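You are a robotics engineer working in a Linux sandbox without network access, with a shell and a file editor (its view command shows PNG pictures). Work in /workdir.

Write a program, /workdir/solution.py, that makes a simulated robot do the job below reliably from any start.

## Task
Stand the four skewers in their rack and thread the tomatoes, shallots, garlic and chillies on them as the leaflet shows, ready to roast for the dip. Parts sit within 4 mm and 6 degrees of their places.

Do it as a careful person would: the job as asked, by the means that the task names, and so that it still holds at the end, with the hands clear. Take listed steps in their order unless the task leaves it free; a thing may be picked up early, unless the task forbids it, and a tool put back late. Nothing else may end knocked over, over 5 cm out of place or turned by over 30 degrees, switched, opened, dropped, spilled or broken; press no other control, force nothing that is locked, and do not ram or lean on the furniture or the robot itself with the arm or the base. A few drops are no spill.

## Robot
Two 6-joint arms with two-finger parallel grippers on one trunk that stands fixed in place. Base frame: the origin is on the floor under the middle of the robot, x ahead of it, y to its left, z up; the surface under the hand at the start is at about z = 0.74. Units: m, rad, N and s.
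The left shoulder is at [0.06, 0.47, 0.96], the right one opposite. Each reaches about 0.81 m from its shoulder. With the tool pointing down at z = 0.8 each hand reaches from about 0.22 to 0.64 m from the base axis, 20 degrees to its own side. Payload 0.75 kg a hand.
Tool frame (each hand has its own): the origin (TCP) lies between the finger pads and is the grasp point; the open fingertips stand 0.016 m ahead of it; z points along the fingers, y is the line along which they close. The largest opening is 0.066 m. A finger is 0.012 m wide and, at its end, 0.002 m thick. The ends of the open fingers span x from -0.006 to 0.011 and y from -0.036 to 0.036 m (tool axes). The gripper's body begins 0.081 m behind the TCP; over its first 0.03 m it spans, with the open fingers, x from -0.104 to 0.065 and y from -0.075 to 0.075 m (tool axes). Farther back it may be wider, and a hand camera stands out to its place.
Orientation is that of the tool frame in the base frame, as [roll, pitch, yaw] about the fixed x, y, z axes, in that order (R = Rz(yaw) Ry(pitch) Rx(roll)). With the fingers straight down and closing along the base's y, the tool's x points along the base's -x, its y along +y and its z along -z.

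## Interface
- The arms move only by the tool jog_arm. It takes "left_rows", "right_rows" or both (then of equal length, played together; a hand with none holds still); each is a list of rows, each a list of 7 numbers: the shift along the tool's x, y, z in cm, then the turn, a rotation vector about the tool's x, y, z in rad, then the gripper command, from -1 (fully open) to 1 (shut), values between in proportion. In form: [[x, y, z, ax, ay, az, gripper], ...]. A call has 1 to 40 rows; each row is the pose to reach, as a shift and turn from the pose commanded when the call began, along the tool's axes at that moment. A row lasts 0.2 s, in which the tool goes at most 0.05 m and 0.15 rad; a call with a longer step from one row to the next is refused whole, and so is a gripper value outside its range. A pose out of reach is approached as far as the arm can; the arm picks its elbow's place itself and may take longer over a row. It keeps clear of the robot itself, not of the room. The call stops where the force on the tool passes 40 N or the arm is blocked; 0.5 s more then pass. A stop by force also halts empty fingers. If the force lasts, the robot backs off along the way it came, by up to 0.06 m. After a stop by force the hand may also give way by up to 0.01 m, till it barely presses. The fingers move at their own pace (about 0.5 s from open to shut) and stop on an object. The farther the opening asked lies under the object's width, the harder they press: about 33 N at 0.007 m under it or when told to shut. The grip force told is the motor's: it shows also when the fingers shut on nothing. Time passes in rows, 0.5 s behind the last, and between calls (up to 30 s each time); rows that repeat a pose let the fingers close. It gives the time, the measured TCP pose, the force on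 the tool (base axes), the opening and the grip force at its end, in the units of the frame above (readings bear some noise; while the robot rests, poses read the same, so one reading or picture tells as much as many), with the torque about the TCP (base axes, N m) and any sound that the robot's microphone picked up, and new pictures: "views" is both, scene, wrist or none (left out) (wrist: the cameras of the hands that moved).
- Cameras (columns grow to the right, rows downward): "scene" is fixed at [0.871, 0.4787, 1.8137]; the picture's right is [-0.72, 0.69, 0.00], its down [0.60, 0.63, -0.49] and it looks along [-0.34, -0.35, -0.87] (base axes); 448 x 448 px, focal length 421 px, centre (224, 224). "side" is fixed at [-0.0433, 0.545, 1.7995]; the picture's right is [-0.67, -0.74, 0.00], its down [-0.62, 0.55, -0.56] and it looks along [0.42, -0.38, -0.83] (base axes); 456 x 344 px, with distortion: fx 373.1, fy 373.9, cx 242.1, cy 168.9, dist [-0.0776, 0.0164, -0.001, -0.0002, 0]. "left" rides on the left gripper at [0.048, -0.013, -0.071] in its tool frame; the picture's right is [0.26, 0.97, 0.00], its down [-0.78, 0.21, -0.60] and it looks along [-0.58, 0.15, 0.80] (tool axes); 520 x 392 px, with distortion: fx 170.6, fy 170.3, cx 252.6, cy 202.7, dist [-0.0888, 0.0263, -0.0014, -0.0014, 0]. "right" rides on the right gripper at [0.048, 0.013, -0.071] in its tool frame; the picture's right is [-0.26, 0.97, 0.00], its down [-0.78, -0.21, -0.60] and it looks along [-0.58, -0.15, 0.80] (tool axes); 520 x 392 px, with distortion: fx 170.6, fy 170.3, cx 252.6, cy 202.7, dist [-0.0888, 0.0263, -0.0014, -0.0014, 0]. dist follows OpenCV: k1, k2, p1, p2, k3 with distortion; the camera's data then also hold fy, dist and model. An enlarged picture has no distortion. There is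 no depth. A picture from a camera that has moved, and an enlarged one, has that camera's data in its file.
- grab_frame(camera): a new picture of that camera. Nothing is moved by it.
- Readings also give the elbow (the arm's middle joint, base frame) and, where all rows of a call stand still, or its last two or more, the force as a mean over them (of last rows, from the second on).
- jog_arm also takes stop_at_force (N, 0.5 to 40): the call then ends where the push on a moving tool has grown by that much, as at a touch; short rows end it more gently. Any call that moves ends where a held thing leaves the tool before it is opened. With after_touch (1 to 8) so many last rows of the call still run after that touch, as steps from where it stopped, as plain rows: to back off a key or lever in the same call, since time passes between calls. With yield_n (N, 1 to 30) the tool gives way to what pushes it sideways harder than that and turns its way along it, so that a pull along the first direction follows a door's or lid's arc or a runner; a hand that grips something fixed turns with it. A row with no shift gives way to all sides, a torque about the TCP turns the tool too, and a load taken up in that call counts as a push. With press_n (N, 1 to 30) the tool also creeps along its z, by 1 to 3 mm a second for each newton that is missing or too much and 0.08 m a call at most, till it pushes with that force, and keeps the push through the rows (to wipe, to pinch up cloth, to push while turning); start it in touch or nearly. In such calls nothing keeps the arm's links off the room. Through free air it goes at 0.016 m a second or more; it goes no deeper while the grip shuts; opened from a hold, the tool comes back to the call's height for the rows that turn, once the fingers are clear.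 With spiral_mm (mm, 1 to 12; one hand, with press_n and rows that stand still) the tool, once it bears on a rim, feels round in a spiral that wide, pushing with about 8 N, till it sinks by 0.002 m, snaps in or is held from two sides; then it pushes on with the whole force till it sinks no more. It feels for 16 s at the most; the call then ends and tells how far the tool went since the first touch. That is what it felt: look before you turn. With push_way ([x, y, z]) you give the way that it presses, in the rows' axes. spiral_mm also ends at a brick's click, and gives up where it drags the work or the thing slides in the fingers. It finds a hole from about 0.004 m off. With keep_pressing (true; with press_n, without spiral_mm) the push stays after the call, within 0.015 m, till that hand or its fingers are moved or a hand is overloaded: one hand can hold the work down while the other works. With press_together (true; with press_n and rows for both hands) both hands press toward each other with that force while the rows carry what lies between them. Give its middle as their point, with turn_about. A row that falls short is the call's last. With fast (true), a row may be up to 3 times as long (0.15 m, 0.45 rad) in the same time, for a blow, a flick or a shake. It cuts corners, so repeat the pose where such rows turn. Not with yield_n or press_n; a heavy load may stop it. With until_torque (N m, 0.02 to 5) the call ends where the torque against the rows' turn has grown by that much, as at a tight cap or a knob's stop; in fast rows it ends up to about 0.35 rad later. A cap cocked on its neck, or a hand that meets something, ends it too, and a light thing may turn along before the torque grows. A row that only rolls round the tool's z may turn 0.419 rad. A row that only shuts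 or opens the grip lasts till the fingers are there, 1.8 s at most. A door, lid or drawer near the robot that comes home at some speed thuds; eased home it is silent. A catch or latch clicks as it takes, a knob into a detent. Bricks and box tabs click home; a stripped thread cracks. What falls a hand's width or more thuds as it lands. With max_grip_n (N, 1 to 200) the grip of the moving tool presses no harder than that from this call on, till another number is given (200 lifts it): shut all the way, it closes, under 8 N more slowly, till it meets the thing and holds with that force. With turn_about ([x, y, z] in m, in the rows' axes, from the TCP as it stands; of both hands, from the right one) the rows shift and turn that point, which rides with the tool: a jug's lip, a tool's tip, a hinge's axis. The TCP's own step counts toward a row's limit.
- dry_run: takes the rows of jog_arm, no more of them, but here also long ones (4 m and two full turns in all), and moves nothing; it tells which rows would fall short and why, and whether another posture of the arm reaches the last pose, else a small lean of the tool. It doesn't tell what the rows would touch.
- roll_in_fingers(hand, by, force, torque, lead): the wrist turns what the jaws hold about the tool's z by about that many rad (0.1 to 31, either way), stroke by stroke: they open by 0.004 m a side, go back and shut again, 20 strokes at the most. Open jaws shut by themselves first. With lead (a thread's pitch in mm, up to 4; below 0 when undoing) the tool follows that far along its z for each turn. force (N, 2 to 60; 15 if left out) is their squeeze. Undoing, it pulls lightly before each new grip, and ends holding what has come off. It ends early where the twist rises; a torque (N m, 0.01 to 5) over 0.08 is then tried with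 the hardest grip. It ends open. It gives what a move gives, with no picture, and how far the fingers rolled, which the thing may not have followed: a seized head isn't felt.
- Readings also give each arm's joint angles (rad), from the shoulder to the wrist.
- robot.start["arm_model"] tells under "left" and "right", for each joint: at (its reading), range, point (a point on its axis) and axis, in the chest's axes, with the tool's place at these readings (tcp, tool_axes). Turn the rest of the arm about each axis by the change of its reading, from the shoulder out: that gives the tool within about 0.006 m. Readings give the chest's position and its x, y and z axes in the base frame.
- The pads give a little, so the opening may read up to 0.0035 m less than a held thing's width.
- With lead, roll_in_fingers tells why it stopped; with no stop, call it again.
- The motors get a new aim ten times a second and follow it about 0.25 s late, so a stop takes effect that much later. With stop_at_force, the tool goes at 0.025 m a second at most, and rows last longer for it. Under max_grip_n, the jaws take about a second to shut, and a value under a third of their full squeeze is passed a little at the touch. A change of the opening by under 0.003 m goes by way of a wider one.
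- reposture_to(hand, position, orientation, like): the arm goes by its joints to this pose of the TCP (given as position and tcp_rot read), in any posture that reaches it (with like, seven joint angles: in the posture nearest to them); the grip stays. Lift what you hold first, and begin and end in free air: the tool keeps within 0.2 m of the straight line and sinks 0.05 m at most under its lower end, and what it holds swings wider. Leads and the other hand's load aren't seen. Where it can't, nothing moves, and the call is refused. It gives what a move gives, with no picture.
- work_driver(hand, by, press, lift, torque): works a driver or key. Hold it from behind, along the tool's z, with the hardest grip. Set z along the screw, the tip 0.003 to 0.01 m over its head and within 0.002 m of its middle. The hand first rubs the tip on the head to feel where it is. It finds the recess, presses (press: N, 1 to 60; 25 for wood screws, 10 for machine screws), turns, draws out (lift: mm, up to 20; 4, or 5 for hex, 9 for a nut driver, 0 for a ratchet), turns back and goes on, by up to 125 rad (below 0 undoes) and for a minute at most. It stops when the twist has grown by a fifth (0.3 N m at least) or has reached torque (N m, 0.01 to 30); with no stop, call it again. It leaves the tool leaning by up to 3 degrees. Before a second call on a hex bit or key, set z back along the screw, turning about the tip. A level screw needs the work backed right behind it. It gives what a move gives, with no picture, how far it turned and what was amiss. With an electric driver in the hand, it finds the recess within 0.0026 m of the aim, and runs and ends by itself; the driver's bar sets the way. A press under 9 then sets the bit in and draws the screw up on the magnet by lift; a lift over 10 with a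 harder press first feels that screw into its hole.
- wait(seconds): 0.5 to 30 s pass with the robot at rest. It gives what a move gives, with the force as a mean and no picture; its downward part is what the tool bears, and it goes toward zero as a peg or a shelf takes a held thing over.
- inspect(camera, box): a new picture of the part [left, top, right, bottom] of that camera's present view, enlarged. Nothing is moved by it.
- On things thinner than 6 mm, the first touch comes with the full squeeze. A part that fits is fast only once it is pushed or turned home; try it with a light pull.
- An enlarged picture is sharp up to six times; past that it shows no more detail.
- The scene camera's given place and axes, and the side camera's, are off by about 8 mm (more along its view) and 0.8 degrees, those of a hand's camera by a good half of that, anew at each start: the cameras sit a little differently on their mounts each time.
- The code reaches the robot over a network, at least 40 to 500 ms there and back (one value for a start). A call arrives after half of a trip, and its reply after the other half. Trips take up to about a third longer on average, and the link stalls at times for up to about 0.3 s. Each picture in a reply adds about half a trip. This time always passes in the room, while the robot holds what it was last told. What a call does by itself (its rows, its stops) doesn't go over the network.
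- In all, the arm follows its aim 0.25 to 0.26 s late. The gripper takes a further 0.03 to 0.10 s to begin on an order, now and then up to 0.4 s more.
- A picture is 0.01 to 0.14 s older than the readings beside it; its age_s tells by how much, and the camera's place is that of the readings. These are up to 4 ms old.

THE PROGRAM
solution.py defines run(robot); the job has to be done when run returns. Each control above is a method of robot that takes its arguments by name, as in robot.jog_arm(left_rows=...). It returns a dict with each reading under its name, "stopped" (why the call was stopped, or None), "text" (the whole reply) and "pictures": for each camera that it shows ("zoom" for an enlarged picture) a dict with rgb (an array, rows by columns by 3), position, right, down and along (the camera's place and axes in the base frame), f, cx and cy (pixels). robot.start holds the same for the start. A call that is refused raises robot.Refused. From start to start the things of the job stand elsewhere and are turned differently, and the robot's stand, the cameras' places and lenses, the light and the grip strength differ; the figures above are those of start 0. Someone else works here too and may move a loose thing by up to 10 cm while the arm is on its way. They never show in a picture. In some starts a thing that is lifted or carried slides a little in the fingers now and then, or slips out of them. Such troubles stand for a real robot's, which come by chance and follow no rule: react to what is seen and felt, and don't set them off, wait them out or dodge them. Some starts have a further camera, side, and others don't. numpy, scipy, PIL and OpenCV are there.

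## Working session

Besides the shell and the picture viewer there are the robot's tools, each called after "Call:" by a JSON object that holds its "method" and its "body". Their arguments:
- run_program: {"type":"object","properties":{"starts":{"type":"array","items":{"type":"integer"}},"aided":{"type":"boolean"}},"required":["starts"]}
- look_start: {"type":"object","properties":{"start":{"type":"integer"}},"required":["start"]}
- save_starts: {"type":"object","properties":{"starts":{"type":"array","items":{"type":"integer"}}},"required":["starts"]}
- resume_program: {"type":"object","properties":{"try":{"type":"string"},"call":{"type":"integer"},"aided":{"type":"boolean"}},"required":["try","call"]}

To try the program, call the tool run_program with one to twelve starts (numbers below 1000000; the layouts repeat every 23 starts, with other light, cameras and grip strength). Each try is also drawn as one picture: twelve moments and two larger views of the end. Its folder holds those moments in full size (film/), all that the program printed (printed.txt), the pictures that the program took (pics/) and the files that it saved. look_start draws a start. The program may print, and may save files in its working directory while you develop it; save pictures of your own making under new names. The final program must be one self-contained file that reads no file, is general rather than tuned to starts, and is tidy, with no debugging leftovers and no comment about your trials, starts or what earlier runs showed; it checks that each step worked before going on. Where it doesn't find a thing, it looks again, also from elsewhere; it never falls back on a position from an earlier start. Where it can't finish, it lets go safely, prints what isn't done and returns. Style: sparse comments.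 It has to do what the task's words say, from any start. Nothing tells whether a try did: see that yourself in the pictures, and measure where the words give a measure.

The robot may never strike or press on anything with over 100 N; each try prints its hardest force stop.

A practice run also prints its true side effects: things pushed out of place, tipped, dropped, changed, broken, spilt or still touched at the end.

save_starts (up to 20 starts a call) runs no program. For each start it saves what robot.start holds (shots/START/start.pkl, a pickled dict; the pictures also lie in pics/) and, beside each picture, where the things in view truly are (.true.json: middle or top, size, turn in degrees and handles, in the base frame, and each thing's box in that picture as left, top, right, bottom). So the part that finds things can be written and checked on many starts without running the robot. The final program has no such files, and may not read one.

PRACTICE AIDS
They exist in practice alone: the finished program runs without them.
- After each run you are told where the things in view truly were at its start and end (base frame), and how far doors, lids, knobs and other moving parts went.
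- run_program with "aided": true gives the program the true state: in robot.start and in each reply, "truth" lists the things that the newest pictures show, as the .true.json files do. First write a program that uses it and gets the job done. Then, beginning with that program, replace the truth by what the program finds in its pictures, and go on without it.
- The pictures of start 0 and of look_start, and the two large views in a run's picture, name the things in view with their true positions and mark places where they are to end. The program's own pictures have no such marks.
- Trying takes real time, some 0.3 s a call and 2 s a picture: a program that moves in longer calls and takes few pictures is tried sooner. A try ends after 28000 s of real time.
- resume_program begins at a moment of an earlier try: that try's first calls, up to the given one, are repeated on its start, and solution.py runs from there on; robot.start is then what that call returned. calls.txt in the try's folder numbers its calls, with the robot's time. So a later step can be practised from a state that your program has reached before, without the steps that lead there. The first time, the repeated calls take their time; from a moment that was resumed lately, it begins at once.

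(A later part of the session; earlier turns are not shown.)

```bash
cd /workdir && sed -n 470,790p parts/80_job.py
```

```text
        for wider, back in steps:
            arm.opening = width + wider
            arm.move(start + back * away + wider / 2 * abs(pose.axes[2, 1]) * UP, pose.axes, step=0.003)
        arm.opening = min(width + 0.02, WIDEST)
        arm.move(arm.pose().point - 0.025 * pose.axes[:, 2] + 0.01 * away + 0.003 * UP, pose.axes, step=0.005)
        self.rise(arm)
        self.look_from_above(arm, thing.point, thing.point[2] + 0.07)
        self.spot(arm, thing)

    def aim(self, arm, end, point, yaw, tolerance):
        """Brings the load, upright, with its lower end to a point."""
        for attempt in range(5):
            changed = self.spot_load(arm)
            if np.isinf(changed):
                raise BadHold('the %s does not sit well in the fingers' % arm.load.kind.name)
            miss = arm.load.point + end * arm.load.pose.axes[:, 2] - point
            if attempt and changed < 0.001 and norm(miss[:2]) < tolerance and abs(miss[2]) < 0.005:
                note('  aimed', miss * 1000)  # dev
                return
            pose = self.tool_for(arm, point - end * UP, yaw)
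            if arm.spare(*pose) < 0.05:
                raise BadHold('the %s cannot be brought upright' % arm.load.kind.name)
            arm.settle(pose, 0.0012, 0.004, arm.hold.point + end * arm.hold.axes[:, 2])
        raise Trouble('the %s could not be lined up' % arm.load.kind.name)

    def enter(self, arm, height):
        """Lowers the load to a height and checks that nothing held it up."""
        pose = lifted(arm.pose(), height - arm.load.point[2])
        arm.move(*pose, step=0.005)
        if arm.pose().point[2] - pose.point[2] > 0.003:
            arm.move(*pose, step=0.005)
        changed = self.guard_shift(arm) if arm.load.kind is SKEWER else self.spot_load(arm)
        note('  entered', (arm.pose().point - pose.point) * 1000, changed * 1000)  # dev
        if changed > 0.0035:
            raise BadHold('the %s was pushed askew as it went in' % arm.load.kind.name)
        if arm.load.point[2] - height > 0.004:
            raise Trouble('the %s did not go in' % arm.load.kind.name)

    def stand_skewer(self, arm, socket):
        skewer, scene = arm.load, self.scene
        goal = self.goal(SKEWER, socket)
        yaw = self.easiest_yaw(arm, goal)[0]
        self.check_rack(arm, socket, lifted(self.tool_for(arm, goal.point, yaw), HOVER))
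        self.travel(arm, lifted(self.tool_for(arm, scene.sockets()[socket], yaw), HOVER))
        self.spot_rack([arm.look(), arm.look(scene.sockets()[socket] + 0.02 * UP, 0.12)])
        foot = scene.sockets()[socket]
        mouth = foot + (SOCKET_TOP - SEAT) * UP
        self.aim(arm, 0, mouth + 0.008 * UP, yaw, 0.002)
        self.enter(arm, mouth[2] - 0.011)
        left = arm.lower(self.tool_for(arm, foot, yaw))
        note('  stood', (skewer.point - foot) * 1000)  # dev
        if left > 0.008:
            raise Trouble('the skewer did not go home')
        self.release(arm)
        skewer.socket, skewer.pose = socket, Pose(foot, np.eye(3))
        self.review(arm, socket)

    def thread(self, arm, socket):
        kind = arm.load.kind
        goal = self.goal(kind, socket)
        yaw = self.easiest_yaw(arm, goal)[0]
        self.check_rack(arm, socket, lifted(self.tool_for(arm, goal.point, yaw), goal.lift))
        goal = self.goal(kind, socket)
        yaw += wrap(goal.yaw - yaw, kind.period or 1e-9)
        hover = lifted(self.tool_for(arm, goal.point, yaw), goal.lift)
        views = []
        for pose in sorted(asides(arm, hover), key=lambda pose: norm(pose.point - arm.pose().point)):
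            self.travel(arm, pose)
            views.append(arm.look(goal.skewer.point + 0.125 * UP, 0.11))
        foot = self.spot_skewer(views, socket)
        tip = tip_of(goal.skewer)
        arm.move(*self.tool_for(arm, tip + (kind.half + 0.014) * UP, yaw), step=0.012)
        self.aim(arm, -kind.half, tip + 0.007 * UP, yaw, 0.0015)
        self.enter(arm, tip[2] + kind.half - 0.014)
        self.seat(arm, socket, yaw, foot)

    def seat(self, arm, socket, yaw, foot=None):
        """Slides the load down its skewer, which that also sets upright."""
        piece = arm.load
        goal = self.goal(piece.kind, socket, foot)
        piece.socket = socket
        pose = self.tool_for(arm, goal.point, yaw)
        pose = lifted(pose, shortfall(goal, pose))
        arm.move(*lifted(pose, 0.005), step=0.01)
        arm.settle(lifted(pose, 0.004), 0.0012, 0.004, arm.hold.point, tries=3)
        left = arm.lower(pose)
        self.check_pierced(arm, goal.skewer)
        note('  down', shortfall(goal, self.tool_for(arm, goal.point, yaw)) * 1000, (arm.pose().point - pose.point) * 1000, np.degrees(logm(arm.pose().axes @ pose.axes.T)))  # dev
        if left > 0.006:
            raise Trouble('the %s did not slide down' % piece.kind.name)
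        self.release(arm)
        piece.pose = upright((goal.point, yaw))
        self.review(arm, socket)

    def draw_rack(self, drag):
        scene, arm, grip = self.scene, drag.arm, drag.grip
        self.travel(arm, lifted(carry(upright(scene.rack), grip), HOVER + 0.02), 0.05)
        self.spot_rack([arm.look()])
        if norm(scene.rack.point - drag.way[0].point) > 0.01 or abs(scene.rack.yaw - drag.way[0].yaw) > 0.1:
            return
        pose = carry(upright(scene.rack), grip)
        arm.move(*lifted(pose, 0.03))
        arm.settle(lifted(pose, 0.03), 0.002, 0.006, tries=3)
        arm.lower(pose)
        self.rack_seen = False
        arm.set_opening(0, max_grip_n=200)
        note('  rack grip', arm.side, grip.point, arm.width * 1000)  # dev
        if not 0.022 < arm.width < 0.032:
            raise Trouble('the fingers missed the rack')
        way = np.array([arm.joints(*carry(upright(place), grip)) for place in drag.way])
        try:
            arm.follow(np.linspace(way[:-1], way[1:], 3)[1:].swapaxes(0, 1).reshape(-1, 6))
            arm.follow([2 * way[-1] - arm.q])
        finally:
            point, axes = carry(arm.pose(), invert(grip))
            scene.shift_rack(Place(point, yaw_of(axes)))
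        note('  drawn', (arm.pose().point - arm.pose(way[-1]).point) * 1000)  # dev
        self.release(arm)


class Job(Cook):
    """The steps of the leaflet, in their order."""

    def __init__(self, robot):
        super().__init__(robot)
        self.refusal = robot.Refused
        self.errand = self.good_rack = None
        self.searches = 0
        self.unchecked = set(range(len(SOCKETS)))

    def fetch(self, thing, socket, keep_off=()):
        """Takes up a thing for a socket or, with no socket, to clear the rack's way."""
        thing.fetches += 1
        goal = None if socket is None else self.goal(thing.kind, socket)
        grip = choose_grip(self.scene, self.arms, thing, goal, keep_off)
        note(thing.kind.name, thing.point, socket, grip.arm.side, np.degrees(np.arccos(-(thing.pose.axes @ grip.pose.axes)[2, 2])), *[k for k in ('nudge', 'high', 'direct') if getattr(grip, k)], grip.cost, grip.arm.reply['clock'])  # dev
        self.errand = Errand(socket, grip.cost + 6 if grip.direct else 0, keep_off, thing.next_up())
        if self.take(thing, grip) and thing.socket is not None:
            yaw = yaw_of(thing.pose.axes)
            turn = wrap(goal.yaw - yaw, thing.kind.period or 1e-9)
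            if grip.direct and abs(turn) < rad(30):
                return self.seat(grip.arm, socket, yaw + turn)
            self.rise(grip.arm)
            thing.socket = None

    def deliver(self, arm):
        kind = arm.load.kind
        socket, limit, keep_off, side = self.errand
        goal = None if socket is None else self.goal(kind, socket)
        self.errand = self.errand._replace(limit=limit - 1.5)
        if kind is SKEWER:
            costs = {k: self.easiest_yaw(arm, self.goal(kind, k))[1] + 5 * (k != socket) for k in self.open_sockets(kind)}
            self.stand_skewer(arm, min(costs, key=costs.get))
        elif arm.load.tipped:
            self.set_upright(arm, side, keep_off)
        elif goal and self.easiest_yaw(arm, goal)[1] < limit:
            self.thread(arm, socket)
        else:
            self.lay_down(arm, choose_stop(self.scene, self.arms, arm, goal, keep_off))

    def open_sockets(self, kind):
        return [k for k in range(len(SOCKETS)) if len(self.scene.stack(k)) == (SKEWER, *KINDS).index(kind)]

    def candidates(self, kind):
        return [t for t in self.scene.loose(kind) if t.fetches < MOST_FETCHES]

    def pair_costs(self, things, sockets):
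        """The effort of taking each thing up, and of taking it straight to each socket."""
        scene, kind = self.scene, things[0].kind
        picks = np.array([[pick_effort(scene, arm, t, grips_of(t))[0] for arm in self.arms] for t in things])
        puts = np.array([[put_effort(scene, arm, things[0], self.goal(kind, k)) for arm in self.arms] for k in sockets])
        return picks.min((1, 2)), (picks[:, None] + puts).min((2, 3))

    def next_skewer(self):
        """The sockets far from the holder come first; a skewer may be handed on to them from a nearer one."""
        scene = self.scene
        far = norm(scene.sockets() - scene.holder.point)
        sockets = sorted(self.open_sockets(SKEWER), key=lambda k: -far[k])
        things = self.candidates(SKEWER) + [t for t in scene.mounted() if len(scene.stack(t.socket)) == 1]
        costs = self.pair_costs(things, sockets)[1] + 4 * np.arange(len(sockets))
        for row, thing in zip(costs, things):
            if thing.socket is not None:
                row += np.where(far[sockets] > far[thing.socket], 4, np.inf)
        row, column = np.unravel_index(costs.argmin(), costs.shape)
        return things[row], sockets[column]

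    def next_pair(self, kind):
        """The loose thing and the open socket to do next."""
        if kind is SKEWER:
            return self.next_skewer()
        sockets, things = self.open_sockets(kind), self.candidates(kind)
        if any(t.tipped for t in things):
            return next(t for t in things if t.tipped), sockets[0]
        picks, direct = self.pair_costs(things, sockets)
        costs = np.minimum(direct, np.minimum(picks, 99)[:, None] + 6)
        rows, columns = linear_sum_assignment(costs)
        best = costs[rows, columns].argmin()
        return things[rows[best]], sockets[columns[best]]

    def place_rack(self):
        """One step towards a rack that both arms can work at; False if it stands well."""
        rack, good = self.scene.rack, self.good_rack
        if good and norm(rack.point - good.point) + 0.1 * abs(rack.yaw - good.yaw) < 0.012:
            return False
        drag = choose_drag(self.scene, self.arms)
        if not drag:
            self.good_rack = rack
            return False
        note('rack', rack.point, np.degrees(rack.yaw), drag.way[-1].point, np.degrees(drag.way[-1].yaw), len(drag.blocking))  # dev
        if drag.blocking:
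            self.fetch(drag.blocking[0], None, drag.way)
        else:
            self.draw_rack(drag)
        return True

    def advance(self):
        """Does the next thing that is due; False when nothing is."""
        scene = self.scene
        lost = [t for t in scene.things if t.lost]
        askew = [t for t in scene.mounted() if t.askew and t.mendings < 3 and t is scene.stack(t.socket)[-1]]
        due = [kind for kind in (SKEWER, *KINDS) if self.open_sockets(kind)]
        at_hand = [kind for kind in due if self.candidates(kind)]
        if not self.scene_seen:
            self.take_stock()
        elif not self.rack_seen:
            self.search_rack()
        elif self.active and self.active.load:
            self.deliver(self.active)
        elif lost:
            self.search(lost[0])
        elif askew:
            askew[0].mendings += 1
            self.fetch(askew[0], askew[0].socket)
        elif due and due[0] not in at_hand and self.searches < 2:
            self.searches += 1
            self.scene_seen = False
        elif at_hand:
            if not self.place_rack():
                self.fetch(*self.next_pair(at_hand[0]))
        elif self.unchecked:
            socket = self.unchecked.pop()
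            if scene.stack(socket):
                self.review(self.nearest_arm(scene.sockets()[socket]), socket)
        else:
            return False
        return True

    def back_off(self):
        """Gets the hand clear after a mishap."""
        arm = self.active
        if not arm.load:
            arm.set_opening(max(arm.opening, arm.width + 0.014))
        self.rise(arm)
        if arm.load:
            arm.load.socket = None

    def work(self):
        mishaps, shaken, most = 0, False, 0
        for _ in range(MOST_STEPS):
            try:
                if shaken:
                    shaken = False
                    self.back_off()
                elif not self.scene:
                    self.survey(0.01 * (mishaps > 0) * heading(2.0 * mishaps))
                elif not self.advance():
                    return
            except (Trouble, self.refusal) as trouble:
                note('TROUBLE', trouble)  # dev
                mishaps += 1
                if mishaps > MOST_MISHAPS:
                    raise
                if isinstance(trouble, BadHold):
                    self.errand = self.errand._replace(limit=0)
                if self.active:
                    self.active.shunned.append(self.active.q)
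                    shaken = True
            # Postures in which something went wrong are shunned until the job has got further.
            if self.scene and len(self.scene.mounted()) > most:
                most = len(self.scene.mounted())
                for arm in self.arms:
                    arm.shunned.clear()

    def wind_up(self):
        """Puts down whatever is held and takes the hand away."""
        arm = self.active
        for _ in range(3):
            try:
                if arm.load:
                    self.lay_down(arm, choose_stop(self.scene, self.arms, arm, None))
                self.back_off()
                return self.park(arm)
            except (Trouble, self.refusal) as trouble:
                print('Could not clear the hand:', trouble)

    def left_undone(self):
        if not self.scene:
            return ['the things were not found']
        stacks = [self.scene.stack(socket) for socket in range(len(SOCKETS))]
        return (['place %d has no %s' % (k + 1, kind.name) for k, stack in enumerate(stacks)
                 for kind in (SKEWER, *KINDS)[len(stack):]]
                + ['the %s at place %d is not seen to sit right' % (t.kind.name, t.socket + 1)
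                   for stack in stacks for t in stack if t.askew or t.lost])

    def run(self):
        try:
            self.work()
        except Exception as error:
            print('Gave up:', repr(error))
            TEXT.append(_tb.format_exc())  # dev
        if self.active:
            self.wind_up()
        undone = self.left_undone()
        print('Not done: ' + '; '.join(undone) if undone else 'All four skewers are threaded.')
        print('troubles', sum('TROUBLE' in x for x in TEXT))  # dev


def run(robot):
    Job(robot).run()
```

```bash
cd /workdir && cat parts/20_arm.py parts/60_scene.py
```

```text
# Joint friction and sag, in rad at a typical load.
FRICTION = np.array([3.0, 17.0, 8.0, 3.0, 3.8, 3.5]) / 1000
SAG = np.array([0.0, -21.5, -7.0, 0.0, 0.0, 0.0]) / 1000
WIDEST = 0.0661
FINGERTIP = np.array([0.009, 0.0, 0.0146])


def joint_loads(q):
    elbow = UPPER_ARM * np.sin(q[..., 1] + BEND)
    fore = FOREARM * np.sin(q[..., 1] + q[..., 2])
    tip = norm(forward(q)[0][..., :2])
    loads = np.ones(q.shape)
    loads[..., 1] = (2.5 * elbow + 1.5 * fore + tip) / 1.225
    loads[..., 2] = (1.5 * fore + tip - elbow) / 0.75
    return loads


class Arm:
    """One arm. Poses are true ones: its errors are learnt by calibrate()."""

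    def __init__(self, robot, side):
        self.robot, self.side = robot, side
        start = robot.start
        self.base = np.array(start['arm_model'][side]['point'][1]) + start['chest position']
        self.errors = np.zeros(15)
        self.white = np.zeros(2)
        self.lag_error = np.zeros((2, 6))
        self.opening = WIDEST
        self.load = self.hold = None
        self.shunned = []
        self.read(start)
        self.sent = self.q.copy()
        picture = start['pictures'][side]
        point, axes = forward(self.q)
        self.mount = axes.T @ (picture['position'] - point - self.base), axes.T @ picture_axes(picture)

    def read(self, reply):
        self.reply = reply
        axes = Rotation.from_euler('xyz', reply[self.side + '_tcp_rot']).as_matrix()
        self.q = inverse(np.array(reply[self.side + '_position']) - self.base, axes)
        self.width = reply[self.side + '_grip_width']
        self.holds(self.load, self.hold)

    def holds(self, thing, hold):
        self.load, self.hold = thing, hold
        if thing:
            thing.pose = carry(self.pose(), hold)

    def lose(self):
        self.load.lost = True
        self.holds(None, None)

    def pose(self, q=None):
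        point, axes = forward((self.q if q is None else q) + self.errors[:6])
        return Pose(point + self.base + self.errors[6:9], axes)

    def joints(self, point, axes):
        return inverse(point - self.base - self.errors[6:9], axes) - self.errors[:6]

    def eye(self):
        """The camera's place and axes in the tool frame."""
        return self.mount[0] + self.errors[9:12], expm(self.errors[12:]) @ self.mount[1]

    def spare(self, point, axes):
        """How far the pose lies inside the joint ranges; 1 is comfortable, 0 the limit."""
        q = self.joints(point, axes)
        return (np.minimum(q - JOINT_MIN, JOINT_MAX - q) / JOINT_SPARE).min(-1)

    def slack(self):
        """The aim that puts no push on the joints, so that they don't creep."""
        return self.q + SAG * joint_loads(self.q)

    def resync(self):
        """Makes the robot's command a known one again."""
        point, axes = forward(self.slack())
        self.sent = inverse(point, axes)
        try:
            self.read(self.robot.reposture_to(
                hand=self.side, position=(point + self.base).tolist(),
                orientation=Rotation.from_matrix(axes).as_euler('xyz').tolist(),
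                like=list(self.reply[self.side + '_joint angles'])))
        except self.robot.Refused:
            self.sent = self.q.copy()

    def send(self, aims, **options):
        """Plays joint aims as rows."""
        path = [self.sent]
        for aim in np.clip(aims, JOINT_MIN, JOINT_MAX):
            (a, b), (first, second) = forward(np.array([path[-1], aim]))
            count = int(max(norm(b - a) / 0.042, norm(logm(first.T @ second)) / 0.135, norm(aim - path[-1]) / 0.3)) + 1
            path.extend(np.linspace(path[-1], aim, count + 1)[1:])
        grip = float(np.clip(1 - 2 * self.opening / WIDEST, -1, 1))
        for k in range(0, len(path) - 1, 40):
            part = np.array(path[k:k + 41])
            points, axes = forward(part)
            rows = np.c_[100 * (points[1:] - points[0]) @ axes[0], logm(axes[0].T @ axes[1:]),
                         np.full(len(part) - 1, grip)]
            self.read(self.robot.jog_arm(**{self.side + '_rows': rows.tolist()}, **options))
            self.sent = part[-1]
            stopped = self.reply['stopped'] or ('a row fell short' if 'out of reach' in self.reply['text'] else None)
            slipped = self.load and ('left the tool' in (stopped or '') or self.width < self.load.kind.thinnest)
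            if slipped:
                self.lose()
            if stopped:
                self.resync()
            if stopped or slipped:
                raise Trouble(stopped or 'the %s hand lost its load' % self.side)

    def follow(self, path):
        """Moves along joint readings, leading each joint by its friction."""
        path = np.vstack([self.q, path])
        if path[-1, 2] < min(JOINT_MIN[2] + 0.03, path[0, 2]):
            raise Trouble('a place is out of reach of the %s hand' % self.side)
        path[1:] = np.clip(path[1:], JOINT_MIN, JOINT_MAX)
        way = np.zeros(path.shape)
        for k in range(1, len(path)):
            ahead = path[min(k + 1, len(path) - 1)] - path[k - 1]
            way[k] = np.clip(way[k - 1] + ahead / 0.0015, -1, 1)
        loads = joint_loads(path)
        lead = loads * SAG + np.abs(loads) * FRICTION * way
        learnt = np.maximum(way, 0) * self.lag_error[1] + np.maximum(-way, 0) * self.lag_error[0]
        aims = path + lead + learnt
        self.send(aims[[*range(1, len(path)), -1]])
        if norm(self.pose().point - self.pose(path[-1]).point) > 0.03:
            self.resync()
            raise Trouble('the %s hand did not get where it was sent' % self.side)
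        moved = (np.abs(way[-1]) == 1) & (way[-1] * (self.q - path[0]) > 0.001)
        for joint in np.flatnonzero(moved):
            seen = np.clip(self.sent[joint] - self.q[joint] - lead[-1, joint], -0.012, 0.012)
            row = self.lag_error[int(way[-1, joint] > 0)]
            row[joint] += 0.4 * (seen - row[joint])

    def line(self, point, axes, step=0.03, start=None):
        """Joint path along a straight line."""
        start, start_axes = start or self.pose()
        turn = logm(start_axes.T @ axes)
        count = int(max(norm(point - start) / step, norm(turn) / 0.1)) + 1
        t = np.linspace(0, 1, count + 1)[:, None]
        return np.unwrap(self.joints(start + t * (point - start), start_axes @ expm(t * turn)), axis=0)

    def move(self, point, axes, step=0.03):
        self.follow(self.line(point, axes, step)[1:])

    def settle(self, pose, tolerance, height, tip=np.zeros(3), tries=6):
        """Corrects until tip, a point on the tool, is that near its place, across and in height."""
        def misses(q):
            point, axes = self.pose(q)
            gap = (pose.point + pose.axes @ tip - point - axes @ tip) / [tolerance, tolerance, height]
            return np.r_[gap, logm(pose.axes @ axes.T) / 0.025]

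        def size(miss):
            return max(norm(miss[:2]), abs(miss[2]), norm(miss[3:]))

        for attempt in range(tries):
            miss = misses(self.q)
            if size(miss) < 1:
                return True
            slopes = np.array([miss - misses(self.q + 1e-5 * e) for e in np.eye(6)]).T / 1e-5
            # The shoulder and the elbow stick the most, so they are used last.
            for joints in ([0, 3, 4, 5], [0, 2, 3, 4, 5], [0, 1, 2, 3, 4, 5]):
                step = np.zeros(6)
                system = np.r_[slopes[:, joints] * [[3], [3], [1], [1], [1], [1]], 10 * np.eye(len(joints))]
                step[joints] = np.linalg.lstsq(system, np.r_[miss * [3, 3, 1, 1, 1, 1], step[joints]], rcond=None)[0]
                if size(miss - slopes @ step) < 0.7:
                    break
            if norm(miss[:3] * [tolerance, tolerance, height]) > 0.012:
                self.move(*pose, step=0.012)
            else:
                self.follow([self.q + step])
        return size(misses(self.q)) < 1

    def lower(self, pose, tolerance=0.0012):
        """Goes down to a pose, the last bit in short moves so as not to overshoot."""
        for share in (0.004, 0, 0):
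            if self.pose().point[2] - pose.point[2] > share + tolerance:
                self.move(*lifted(pose, share), step=0.008)
        return self.pose().point[2] - pose.point[2]

    def set_opening(self, opening, **options):
        self.opening = min(opening, WIDEST)
        self.send([self.slack()] * (3 if opening else 6), **options)

    def look(self, point=None, span=0.1):
        """A picture; with a point, enlarged to show that span around it."""
        if point is None:
            return View(self, self.robot.grab_frame(camera=self.side)['pictures'][self.side])
        whole = View(self, self.robot.start['pictures'][self.side])
        ring = whole.project(point + span / 2 * heading(np.arange(8) * np.pi / 4) @ whole.axes.T)
        low, high = ring.min(0), ring.max(0)
        half = whole.size / 2 * np.clip(((high - low) / whole.size).max(), 1 / 6, 1)
        middle = np.clip((low + high) / 2, half, whole.size - half)
        box = np.round(np.r_[middle - half, middle + half]).astype(int).tolist()
        return View(self, self.robot.inspect(camera=self.side, box=box)['pictures']['zoom'])


def moved(beads, pose):
    return np.c_[pose[0] + beads[:, :3] @ pose[1].T, beads[:, 3:]]


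def upright(place):
    return Pose(place[0], rot(2, place[1]))


def rim(size, top, radius=0.003, thickness=0.0035):
    x, y = (size - thickness) / 2
    xs, ys = (np.linspace(-k, k, int(k / 0.005)) for k in (x, y))
    return np.r_[lattice(xs, [-y, y], [top - radius], [radius]), lattice([-x, x], ys, [top - radius], [radius])]


RACK_BEADS = np.r_[rim(RACK_SIZE, RIM), lattice(SOCKETS[:, 0], [0], [0.012, 0.022], [0.015])]
TRAY_BEADS = rim(TRAY_SIZE, RIM)
HOLDER_BEADS = np.concatenate([rim(HOLDER_SIZE, top, 0.006, 0.012) for top in (HOLDER_TOP, HOLDER_TOP - 0.01)])
LEAFLET_BEADS = moved(lattice([0.012], np.linspace(-0.205, 0.205, 17), np.linspace(0, 0.29, 12), [0.015]),
                      (np.zeros(3), rot(1, rad(25))))


def tip_heading(rack_yaw):
    """Where the tips are to point; the rack looks the same from both sides, so away from the robot."""
    return wrap(rack_yaw + TIP_ANGLE + rad(45), np.pi) - rad(45)


class Thing:
    def __init__(self, kind, point, axes):
        self.kind, self.pose = kind, Pose(point, axes)
        self.socket = None
        self.lost = self.askew = self.tipped = self.hemmed = False
        self.fetches = self.mendings = self.sought = 0
        self.size, self.pinch = 1.0, 0.0

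    @property
    def point(self):
        return self.pose.point

    def next_up(self):
        """The side that is to come up next, in its own frame; turning it over takes two goes."""
        return np.array([0.0, 1.0, 0.0]) if self.pose.axes[2, 2] < -0.5 else UP

    def hulls(self, pose=None):
        return [moved(hull, pose or self.pose) for hull in self.kind.hulls]


class Scene:
    """What is known to lie where."""

    def __init__(self, views):
        self.things = []
        self.rack = find_rack(views)
        self.leaflet = find_leaflet(views)
        self.find_fixtures(views)

    def find_fixtures(self, views):
        self.shift_rack(find_rack(views))
        self.board, self.tray = find_trays(views)
        corners = slab(*TRAY_SIZE, 0, 0)
        self.front = min(moved(corners, upright(tray))[:, 0].min() for tray in (self.board, self.tray))
        if sum(t.kind is SKEWER for t in self.mounted()) < len(SOCKETS):
            self.holder = find_holder(views, self.board)

    def shift_rack(self, place):
        """Notes the rack's new place; whatever stands on it goes with it."""
        yaw = tip_heading(place.yaw) - TIP_ANGLE
        if self.mounted():
            yaw = self.rack.yaw + wrap(place.yaw - self.rack.yaw, np.pi)
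        place = Place(np.r_[place.point[:2], np.clip(place.point[2], TABLE - 0.004, TABLE + 0.004)], yaw)
        motion = carry(upright(place), invert(upright(self.rack)))
        for thing in self.mounted():
            thing.pose = carry(motion, thing.pose)
        self.rack = place

    def mounted(self):
        return [t for t in self.things if t.socket is not None]

    def loose(self, *kinds):
        return [t for t in self.things if t.socket is None and t.kind in kinds]

    def over_trays(self, points):
        return np.minimum(beyond(self.board, TRAY_SIZE, points), beyond(self.tray, TRAY_SIZE, points))

    def floor(self, points):
        return TABLE + PLATE * (self.over_trays(points) < 0)

    def resting_height(self, kind, point):
        """The height of a vegetable's middle, unless it may lie on something."""
        gap = self.over_trays(point)
        near = min(beyond(self.rack, RACK_SIZE, point), beyond(self.holder, HOLDER_SIZE, point))
        clear = (gap > 0.012 or gap < -0.022) and near > 0.01
        return self.floor(point) + kind.half if clear else None

    def sockets(self):
        return moved(SOCKETS + SEAT * UP, upright(self.rack))

    def stack(self, socket):
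        return sorted((t for t in self.things if t.socket == socket), key=lambda t: t.point[2])

    def obstacles(self, ignore=(), rack=True):
        fixed = [(TRAY_BEADS, self.board), (TRAY_BEADS, self.tray), (HOLDER_BEADS, self.holder),
                 (LEAFLET_BEADS, self.leaflet)] + [(RACK_BEADS, self.rack)] * rack
        return np.concatenate([moved(beads, upright(place)) for beads, place in fixed]
                              + [moved(t.kind.beads, t.pose) for t in self.things if t not in ignore])


def box(xs, ys, zs):
    return lattice(xs, ys, zs) / 1000


def faces(points):
    return np.unique(ConvexHull(points).equations.round(6), axis=0).astype(np.float32)


PALM = [box((-30, 30), (-75, 75), (-125, -81)), box((-104, 0), (-24, 24), (-140, -83)),
        box((30, 67), (-36, 36), (-115, -62)), box((-48, 48), (-48, 48), (-235, -110))]
STAND_CORNER, MAST_RADIUS = np.array([0.176, 0.823]), 0.11
PALM_FACES = [faces(piece) for piece in PALM]
FINGER_FACES = [faces(BLADE + [0, 0, 0.001]), faces(KNUCKLE)]


def clearance(arm, pose, opening, beads, load=None, shutting=False):
    """Least gap between the beads and the hand, its forearm and its load, for each of many poses."""
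    points, axes = pose
    opening = np.broadcast_to(opening, len(points))
    gaps = np.empty(len(points))
    q = arm.joints(points, axes)
    for k in range(0, len(points), 200):
        p, a = points[k:k + 200], axes[k:k + 200]
        wrist = p - HAND * a[..., 2]
        back = -(rot(2, q[k:k + 200, 0]) @ rot(1, q[k:k + 200, 1] + q[k:k + 200, 2]))[..., 2]
        corners = p[:, None] + np.concatenate(PALM) @ a.transpose(0, 2, 1)
        stand = corners[..., ::2] - STAND_CORNER
        low = np.min([corners[..., 2].min(-1) - TABLE - PLATE, norm(wrist[:, :2]) - MAST_RADIUS,
                      (norm(np.maximum(stand, 0)) + np.minimum(stand.max(-1), 0)).min(-1) - 0.015], 0)
        i, j = np.nonzero(norm(beads[:, :3] - p[:, None]) < 0.11 + 2 * np.clip(beads[:, 2] - p[:, 2:] + 0.04, 0, 0.15))
        local = np.einsum('ki,kij->kj', beads[j, :3] - p[i], a[i]).astype(np.float32)
        side = np.c_[local[:, 0], np.abs(local[:, 1]) - opening[k + i] / 2, local[:, 2]]
        if shutting:
            side[:, 1] = np.maximum(side[:, 1], 0)
        gap = np.min([(side @ f[:, :3].T + f[:, 3]).max(-1, initial=-1) for f in FINGER_FACES]
                     + [(local @ f[:, :3].T + f[:, 3]).max(-1, initial=-1) for f in PALM_FACES], 0)
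        offset = beads[j, :3] - wrist[i]
        along = np.clip((offset * back[i]).sum(-1), 0, FOREARM)
        gap = np.minimum(gap, norm(offset - along[:, None] * back[i]) - 0.04)
        if load is not None:
            gap = np.minimum(gap, (norm(local[:, None] - load[:, :3]) - load[:, 3]).min(-1, initial=1))
        np.minimum.at(low, i, gap - beads[j, 3])
        gaps[k:k + 200] = low
    return gaps
```

```bash
cd /workdir && cat parts/40_models.py parts/41_shapes.py parts/42_fixtures.py; cat dev/exp2.py; cat dev/rec.py; cat tmp/t50.py; cat dev/ed.py dev/lg.sh
```

```text
TABLE = 0.740
PLATE = 0.005


def circle(radius, z, count=24):
    return radius * heading(np.arange(count) * 2 * np.pi / count) + z * UP


def globe(radii, heights, oval=1.0):
    return np.concatenate([circle(r, side * z, 28) for r, z in zip(radii, heights) for side in (1, -1)]) * [oval, 1 / oval, 1]


def loft(xs, ys, widths, heights, half):
    ring = circle(1, 0, 20)[:, [2, 0, 1]]
    points = np.concatenate([ring * [0, w, h] + [x, y, 0] for x, y, w, h in zip(xs, ys, widths, heights)])
    return np.c_[points[:, :2], np.clip(points[:, 2], -half, half)]


def slab(length, width, low, high, corner=0.001):
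    ring = circle(corner, 0, 16)
    ring = ring + np.sign(ring + [1e-9, 2e-9, 0]) * [length / 2 - corner, width / 2 - corner, 0]
    return np.r_[ring + low * UP, ring + high * UP]


def cylinder(radius, low, high):
    return np.r_[circle(radius, low), circle(radius, high)]


def lattice(*ranges):
    return np.stack(np.meshgrid(*ranges, indexing='ij'), -1).reshape(-1, len(ranges))


class Kind:
    """A vegetable, in mm from the middle of its hole. Its heading repeats after period;
    patch and slender bound its look from afar; fussy is how ill it takes a grip askew;
    beads (x, y, z, radius) stand for its bulk."""
    squeeze, grip = 12, 0.0

    def __init__(self, name, colour, period, patch, slender, fussy, points, beads, stem=None, soft=0.0):
        self.name, self.colour, self.period, self.fussy = name, colour, period, fussy
        self.patch, self.slender, self.soft = patch, slender, soft
        self.pointed = period > np.pi
        self.points, self.beads = points / 1000, np.array(beads) / 1000
        self.hulls = [self.points]
        self.half = self.points[:, 2].max()
        self.reach = norm(self.points[:, :2]).max()
        self.thinnest = 1.4 * self.half
        self.parts = [Part(self.points, colour, 60)] + [
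            Part(circle(0.0048, side * (self.half - 0.0003)), None, 20, facing=side * UP) for side in (1, -1)]
        if stem is not None:
            self.parts[0] = self.parts[0]._replace(behind=stem / 1000)
            self.parts.append(Part(stem / 1000, is_green, 20, self.points))

    def held(self, hold):
        """Its parts as they look when the fingers squeeze it."""
        squash = np.eye(3) + self.soft * (0.5 * np.outer(UP, UP) - np.outer(hold.axes[1], hold.axes[1]))
        return [part._replace(points=part.points @ squash) for part in self.parts]


TOMATO = Kind('tomato', is_red, 0, (14.5, 22.5), (1, 1.3), 0, globe(
    [20, 19.7, 18.5, 16.6, 13.5, 9.1], [1, 3.9, 7.6, 11.1, 14.1, 16.5]), [[0, 0, 0, 20]], soft=0.07)
SHALLOT = Kind('shallot', is_purple, np.pi, (9, 16), (1, 1.5), 0.8, globe(
    [14.7, 14.4, 13.4, 11.7, 9.45, 6.4], [0.5, 3.2, 6.25, 9.05, 11.5, 13.5], 1.05), [[0, 0, 0, 15.5]], soft=0.02)
GARLIC = Kind('garlic', is_cream, 2 * np.pi, (7.5, 13.5), (1, 2.1), 7, loft(
    [-16.7, -15.3, -12.9, -9.8, -6.1, -2.1, 2.1, 6.2, 9.9, 13.0, 15.3, 16.7],
    [3.9, 3.3, 2.3, 1.4, 0.4, 0.1, -0.2, 0.5, 1.0, 2.0, 3.1, 3.8],
    [2.0, 4.4, 6.6, 8.3, 9.3, 10.1, 9.8, 8.9, 6.1, 4.0, 2.2, 0.9],
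    [2.4, 5.1, 7.5, 9.8, 11.4, 12.5, 12.8, 10.4, 7.3, 4.8, 2.7, 1.2], 8.5),
    [[0, 0, 0, 10], [-8, 1, 0, 9], [7, 1, 0, 7.5], [13, 2.5, 0, 4]])
CHILLI = Kind('chilli', is_red, 2 * np.pi, (8, 15.5), (1.45, 4.6), 10, loft(
    [-27.3, -24.9, -21.0, -16.0, -9.7, -3.0, 4.0, 10.9, 17.0, 22.3, 26.2, 28.6],
    [3.4, 3.4, 2.5, 1.5, 0.5, 0.0, 0.0, 0.2, 1.1, 1.9, 2.8, 3.3],
    [1.8, 4.2, 5.7, 6.8, 7.6, 7.9, 7.9, 6.8, 4.8, 2.7, 1.5, 0.5],
    [3.5, 5.6, 7.0, 8.9, 11.9, 12.9, 12.8, 11.0, 5.8, 4.1, 2.3, 0.8], 7.4),
    [[0, 0, 0, 8], [-8, 0.5, 0, 8], [8, 0, 0, 7.5], [-16, 1.5, 0, 7], [16, 1, 0, 5.5], [-23, 3, 0, 5.5],
     [24, 2.5, 0, 4], [-29, 5, 0, 4], [-34, 8, 0, 3]], loft([-26, -35.6], [3.8, 9], [4, 1.6], [4.6, 1.7], 8))
KINDS = TOMATO, SHALLOT, GARLIC, CHILLI

RACK_SIZE, TRAY_SIZE, HOLDER_SIZE, LEAFLET = np.array([[0.29, 0.0905], [0.34, 0.26], [0.22, 0.036], [0.3, 0.42]])
RIM, HOLDER_TOP, SOCKET_TOP, SEAT = 0.012, 0.024, 0.0315, 0.008
SOCKETS = np.array([-1.5, -0.5, 0.5, 1.5])[:, None] * [0.07, 0, 0]
SLOTS = np.array([-1.5, -0.5, 0.5, 1.5])[:, None] * [0.06, 0, 0]
TIP_ANGLE = rad(70)
RACK_PLATE = Part(slab(*RACK_SIZE, 0.001, RIM), is_darker, 120)
RACK_RINGS = [Part(circle(radius, SOCKET_TOP) + socket, None, 24) for socket in SOCKETS for radius in (0.0142, 0.0098)]
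BOARD = Part(slab(*TRAY_SIZE, 0.001, RIM, 0.024), is_wood, 120)


def shaft(low, tip):
    return Part(np.r_[cylinder(0.002, low, tip - 0.0103), circle(0.0003, tip)], None, 64)


class Skewer:
    """The kind of the skewers, from the end of the handle."""
    name, period, pointed, fussy, squeeze, half, reach = 'skewer', 0, False, 0, 200, 0.012, 0.012
    length, guard, grip, thinnest = 0.162, 0.0503, 0.078, 0.0008
    points = cylinder(0.002, guard, length)
    hulls = [points, cylinder(0.007, 0.024, guard), circle(0.0122, guard)]
    beads = np.array([[0, 0, z, 0.007] for z in (0.007, 0.018, 0.03)] + [[0, 0, 0.047, 0.012]]
                     + [[0, 0, z, 0.003] for z in np.linspace(0.063, 0.159, 13)])
    disc = cylinder(0.0122, guard - 0.0025, guard)
    parts = [Part(cylinder(0.007, 0.0026, guard - 0.003), is_brown, 60, disc), Part(circle(0.0122, guard), is_grey, 30),
             shaft(guard + 0.004, length)]

    def held(self, hold):
        return self.parts[:2]


SKEWER = Skewer()

_next = Thing.next_up
Thing.next_up = lambda s: getattr(s, 'forced', None) if getattr(s, 'forced', None) is not None else _next(s)
def _exp(self):
    self.survey(np.zeros(3))
    sc = self.scene
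    out = []
    def mishap(e):
        note('TROUBLE', e); out.append('T'); self.back_off()
        if self.active.load: self.release(self.active)
    for t in sc.loose(GARLIC, CHILLI):
        if abs(sc.over_trays(t.point) + 0.0017) > 0.03: continue
        try:
            if not choose_grip(sc, self.arms, t, None).high: continue
        except Trouble: continue
        out.append('| rim ' + t.kind.name[0])
        for step in range(6):
            try:
                if t.lost:
                    self.search(t)
                    if t.lost: break
                self.fetch(t, None); out.append('.')
                if self.active.load:
                    self.deliver(self.active)
                    self.look_from_above(self.active, t.point, t.point[2] + 0.07); self.spot(self.active, t)
                    out.append('tipped' if t.tipped else 'moved')
                    break
            except Trouble as e: mishap(e)
    for n, kind in enumerate((CHILLI, GARLIC)):
        things = sorted(sc.loose(kind), key=lambda t: min(norm(t.point - a.base) for a in self.arms))
        t = things[0]
        plan = [[0, 1.0 - 2 * (int(self.arms[0].reply['clock'] * 10) % 2), 0]]
        out.append('| ' + kind.name[0])
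        for step in range(7):
            try:
                if t.lost:
                    self.search(t)
                    if t.lost: break
                t.forced = None
                arm = self.nearest_arm(t.point)
                if step == 0:
                    self.look_from_above(arm, t.point, t.point[2] + 0.07); self.spot(arm, t)
                if plan and (t.pose.axes[2] @ plan[0] > 0.7 or step > 3): plan.pop(0)
                if plan and abs(t.pose.axes[2] @ plan[0]) < 0.7:
                    t.forced = np.array(plan[0]); t.tipped = True
                elif not t.tipped: break
                before, want = t.pose.axes[2].copy(), t.next_up()
                self.fetch(t, None)
                if self.active.load:
                    self.deliver(self.active)
                    ok = 'OK' if t.pose.axes[2] @ want > 0.9 else 'NO'
                    note('RESULT', kind.name, before.round(1), 'want', want, 'got', t.pose.axes[2].round(1), ok)
                    out.append(('up' if want[2] else 'side') + ok)
            except Trouble as e: mishap(e)
        t.forced = None
    print(' '.join(out))
Job.run = _exp


# ---- dev only ----
import pickle as _pk, traceback as _tb
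LOG = []
TEXT = []
def _fmt(x):
    if isinstance(x, (float, np.floating)): return '%.3g' % x if abs(x) < 1 else '%.1f' % x
    if isinstance(x, np.ndarray): return '[' + ' '.join(_fmt(float(v)) if np.abs(x).max() < 1 else '%.1f' % v for v in x.ravel()) + ']'
    return str(x)
def note(*a):
    TEXT.append('%d ' % (len(_REC[0].calls) - 1) + ' '.join(_fmt(x) for x in a))
def trace(tag, result, before):
    note('    ~' + tag, '%.2f/%d' % (result.score, result.count), '(%s) x%.3f' % (' '.join('%.1f' % v for v in result.scores[:2]), result.size), np.round((result.point - before[0]) * 1000, 1) + 0.0, np.round(np.degrees(logm(result.axes @ before[1].T)), 1) + 0.0)
    LOG.append((tag, len(_REC[0].calls) - 1, tuple(result), tuple(before)))
def audit(thing):
    truth = next((c[2]['truth'] for c in _REC[0].calls[::-1] if isinstance(c[2], dict) and c[2].get('truth')), [])
    c = thing.point + (0.081 * thing.pose.axes[:, 2] if thing.kind is SKEWER else 0)
    ts = [t for t in truth if thing.kind.name in t['name'] and 'rack' not in t['name'] and norm(np.array(t['centre']) - c) < 0.03]
    if ts:
        t = min(ts, key=lambda t: norm(np.array(t['centre']) - c))
        TEXT[-1] += ' | vs true %s yaw %.0f tilt %.0f/%d' % (np.round((c - t['centre']) * 1000).astype(int), np.degrees(wrap(yaw_of(thing.pose.axes) - rad(t['yaw']), thing.kind.period or 1e-9)), np.degrees(np.arccos(min(thing.pose.axes[2, 2], 1))), t['tilt'])
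def _strip(r):
    if not isinstance(r, dict): return r
    o = dict(r)
    if o.get('pictures'): o['pictures'] = {k: {a: b for a, b in v.items() if a != 'rgb'} for k, v in o['pictures'].items()}
    return o
def _by():
    import sys
    f = sys._getframe(2); n = []
    while f and len(n) < 7: n.append(f.f_code.co_name); f = f.f_back
    return n
class _Rec:
    def __init__(s, robot):
        s._r = robot; s.start = robot.start; s.Refused = robot.Refused; s.calls = [('start', {}, _strip(robot.start))]
    def __getattr__(s, name):
        f = getattr(s._r, name)
        def g(**kw):
            try: r = f(**kw)
            except s.Refused as e:
                s.calls.append((name, kw, 'refused: %s' % e)); raise
            s.calls.append((name, dict(kw, _by=_by()), _strip(r))); return r
        return g
def _plain(x):
    if isinstance(x, (tuple, list)): return [_plain(v) for v in x]
    return x
_run = run
_REC = [None]
def run(robot):
    rec = _REC[0] = _Rec(robot)
    try: _run(rec)
    except Exception:
        TEXT.append(_tb.format_exc()); print(_tb.format_exc()[-300:])
    finally:
        if not getattr(robot, 'replay', None) is True:
            _pk.dump((rec.calls, _plain(LOG)), open('rec.pkl', 'wb')); open('log.txt', 'w').write('\n'.join(TEXT) + '\n')
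import sys; sys.path.insert(0,'/workdir/dev')
from frames import *
import glob,time
globals().update({k:G[k] for k in ('Scene','Thing','choose_grip','KINDS','SKEWER','Goal','HOVER','Trouble','Pose','rot','yaw_of','UPRIGHT','pick_effort','grips_of','moved','TRAY_BEADS','upright','norm')})
K={k.name:k for k in (*KINDS,SKEWER)}
for d in sys.argv[1:]:
    r=Run(d); ks=[k for k,c in enumerate(r.calls) if c[0]=='grab_frame'][:29]; vs=[r.view(k) for k in ks]
    sc=Scene(vs); A=list(r.arms.values())
    sc.things=[Thing(K[n],*p) for n,p in r.cal[2] if n in('garlic','chilli','skewer')]
    out=[]
    for t in sc.loose(*KINDS):
        t.pose=Pose(t.point,rot(2,yaw_of(t.pose.axes)))
        gap=abs(sc.over_trays(t.point)+0.0017)
        if gap<0.04:
            c=[min(pick_effort(sc,a,t,grips_of(t,h))[0][~grips_of(t).nudge].min() for a in A) for h in (False,True)]
            try: g=choose_grip(sc,A,t,None); s='%s%s%s %.0f'%(g.arm.side[0],'N'*g.nudge,'H'*g.high,g.cost)
            except Trouble: s='NOWAY'
            out.append('%s %.0f%s (%.0f/%.0f) %s'%(t.kind.name[0],gap*1000,'io'[int(sc.over_trays(t.point)>0)],*c,s))
    print(d[4:],round(np.degrees(sc.tray.yaw)),' | '.join(out))
def sub(f,a,b,n=1):
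    f='/workdir/parts/'+[x for x in __import__('os').listdir('/workdir/parts') if x.startswith(f)][0]
    s=open(f).read(); assert s.count(a)>=1,(f,a); open(f,'w').write(s.replace(a,b) if n==0 else s.replace(a,b,n))
def swap(f,start,end,b):
    f='/workdir/parts/'+[x for x in __import__('os').listdir('/workdir/parts') if x.startswith(f)][0]
    s=open(f).read(); i=s.index(start); j=s.index(end,i+1) if end else len(s); open(f,'w').write(s[:i]+b+s[j:])
#!/bin/sh
# lg.sh RUN FROM TO
awk -v a=$2 -v b=$3 '$1>=a && $1<=b' runs/$1/log.txt | sed 's/  */ /g; s/0\.0\b/0/g' | cut -c1-${4:-150}
```

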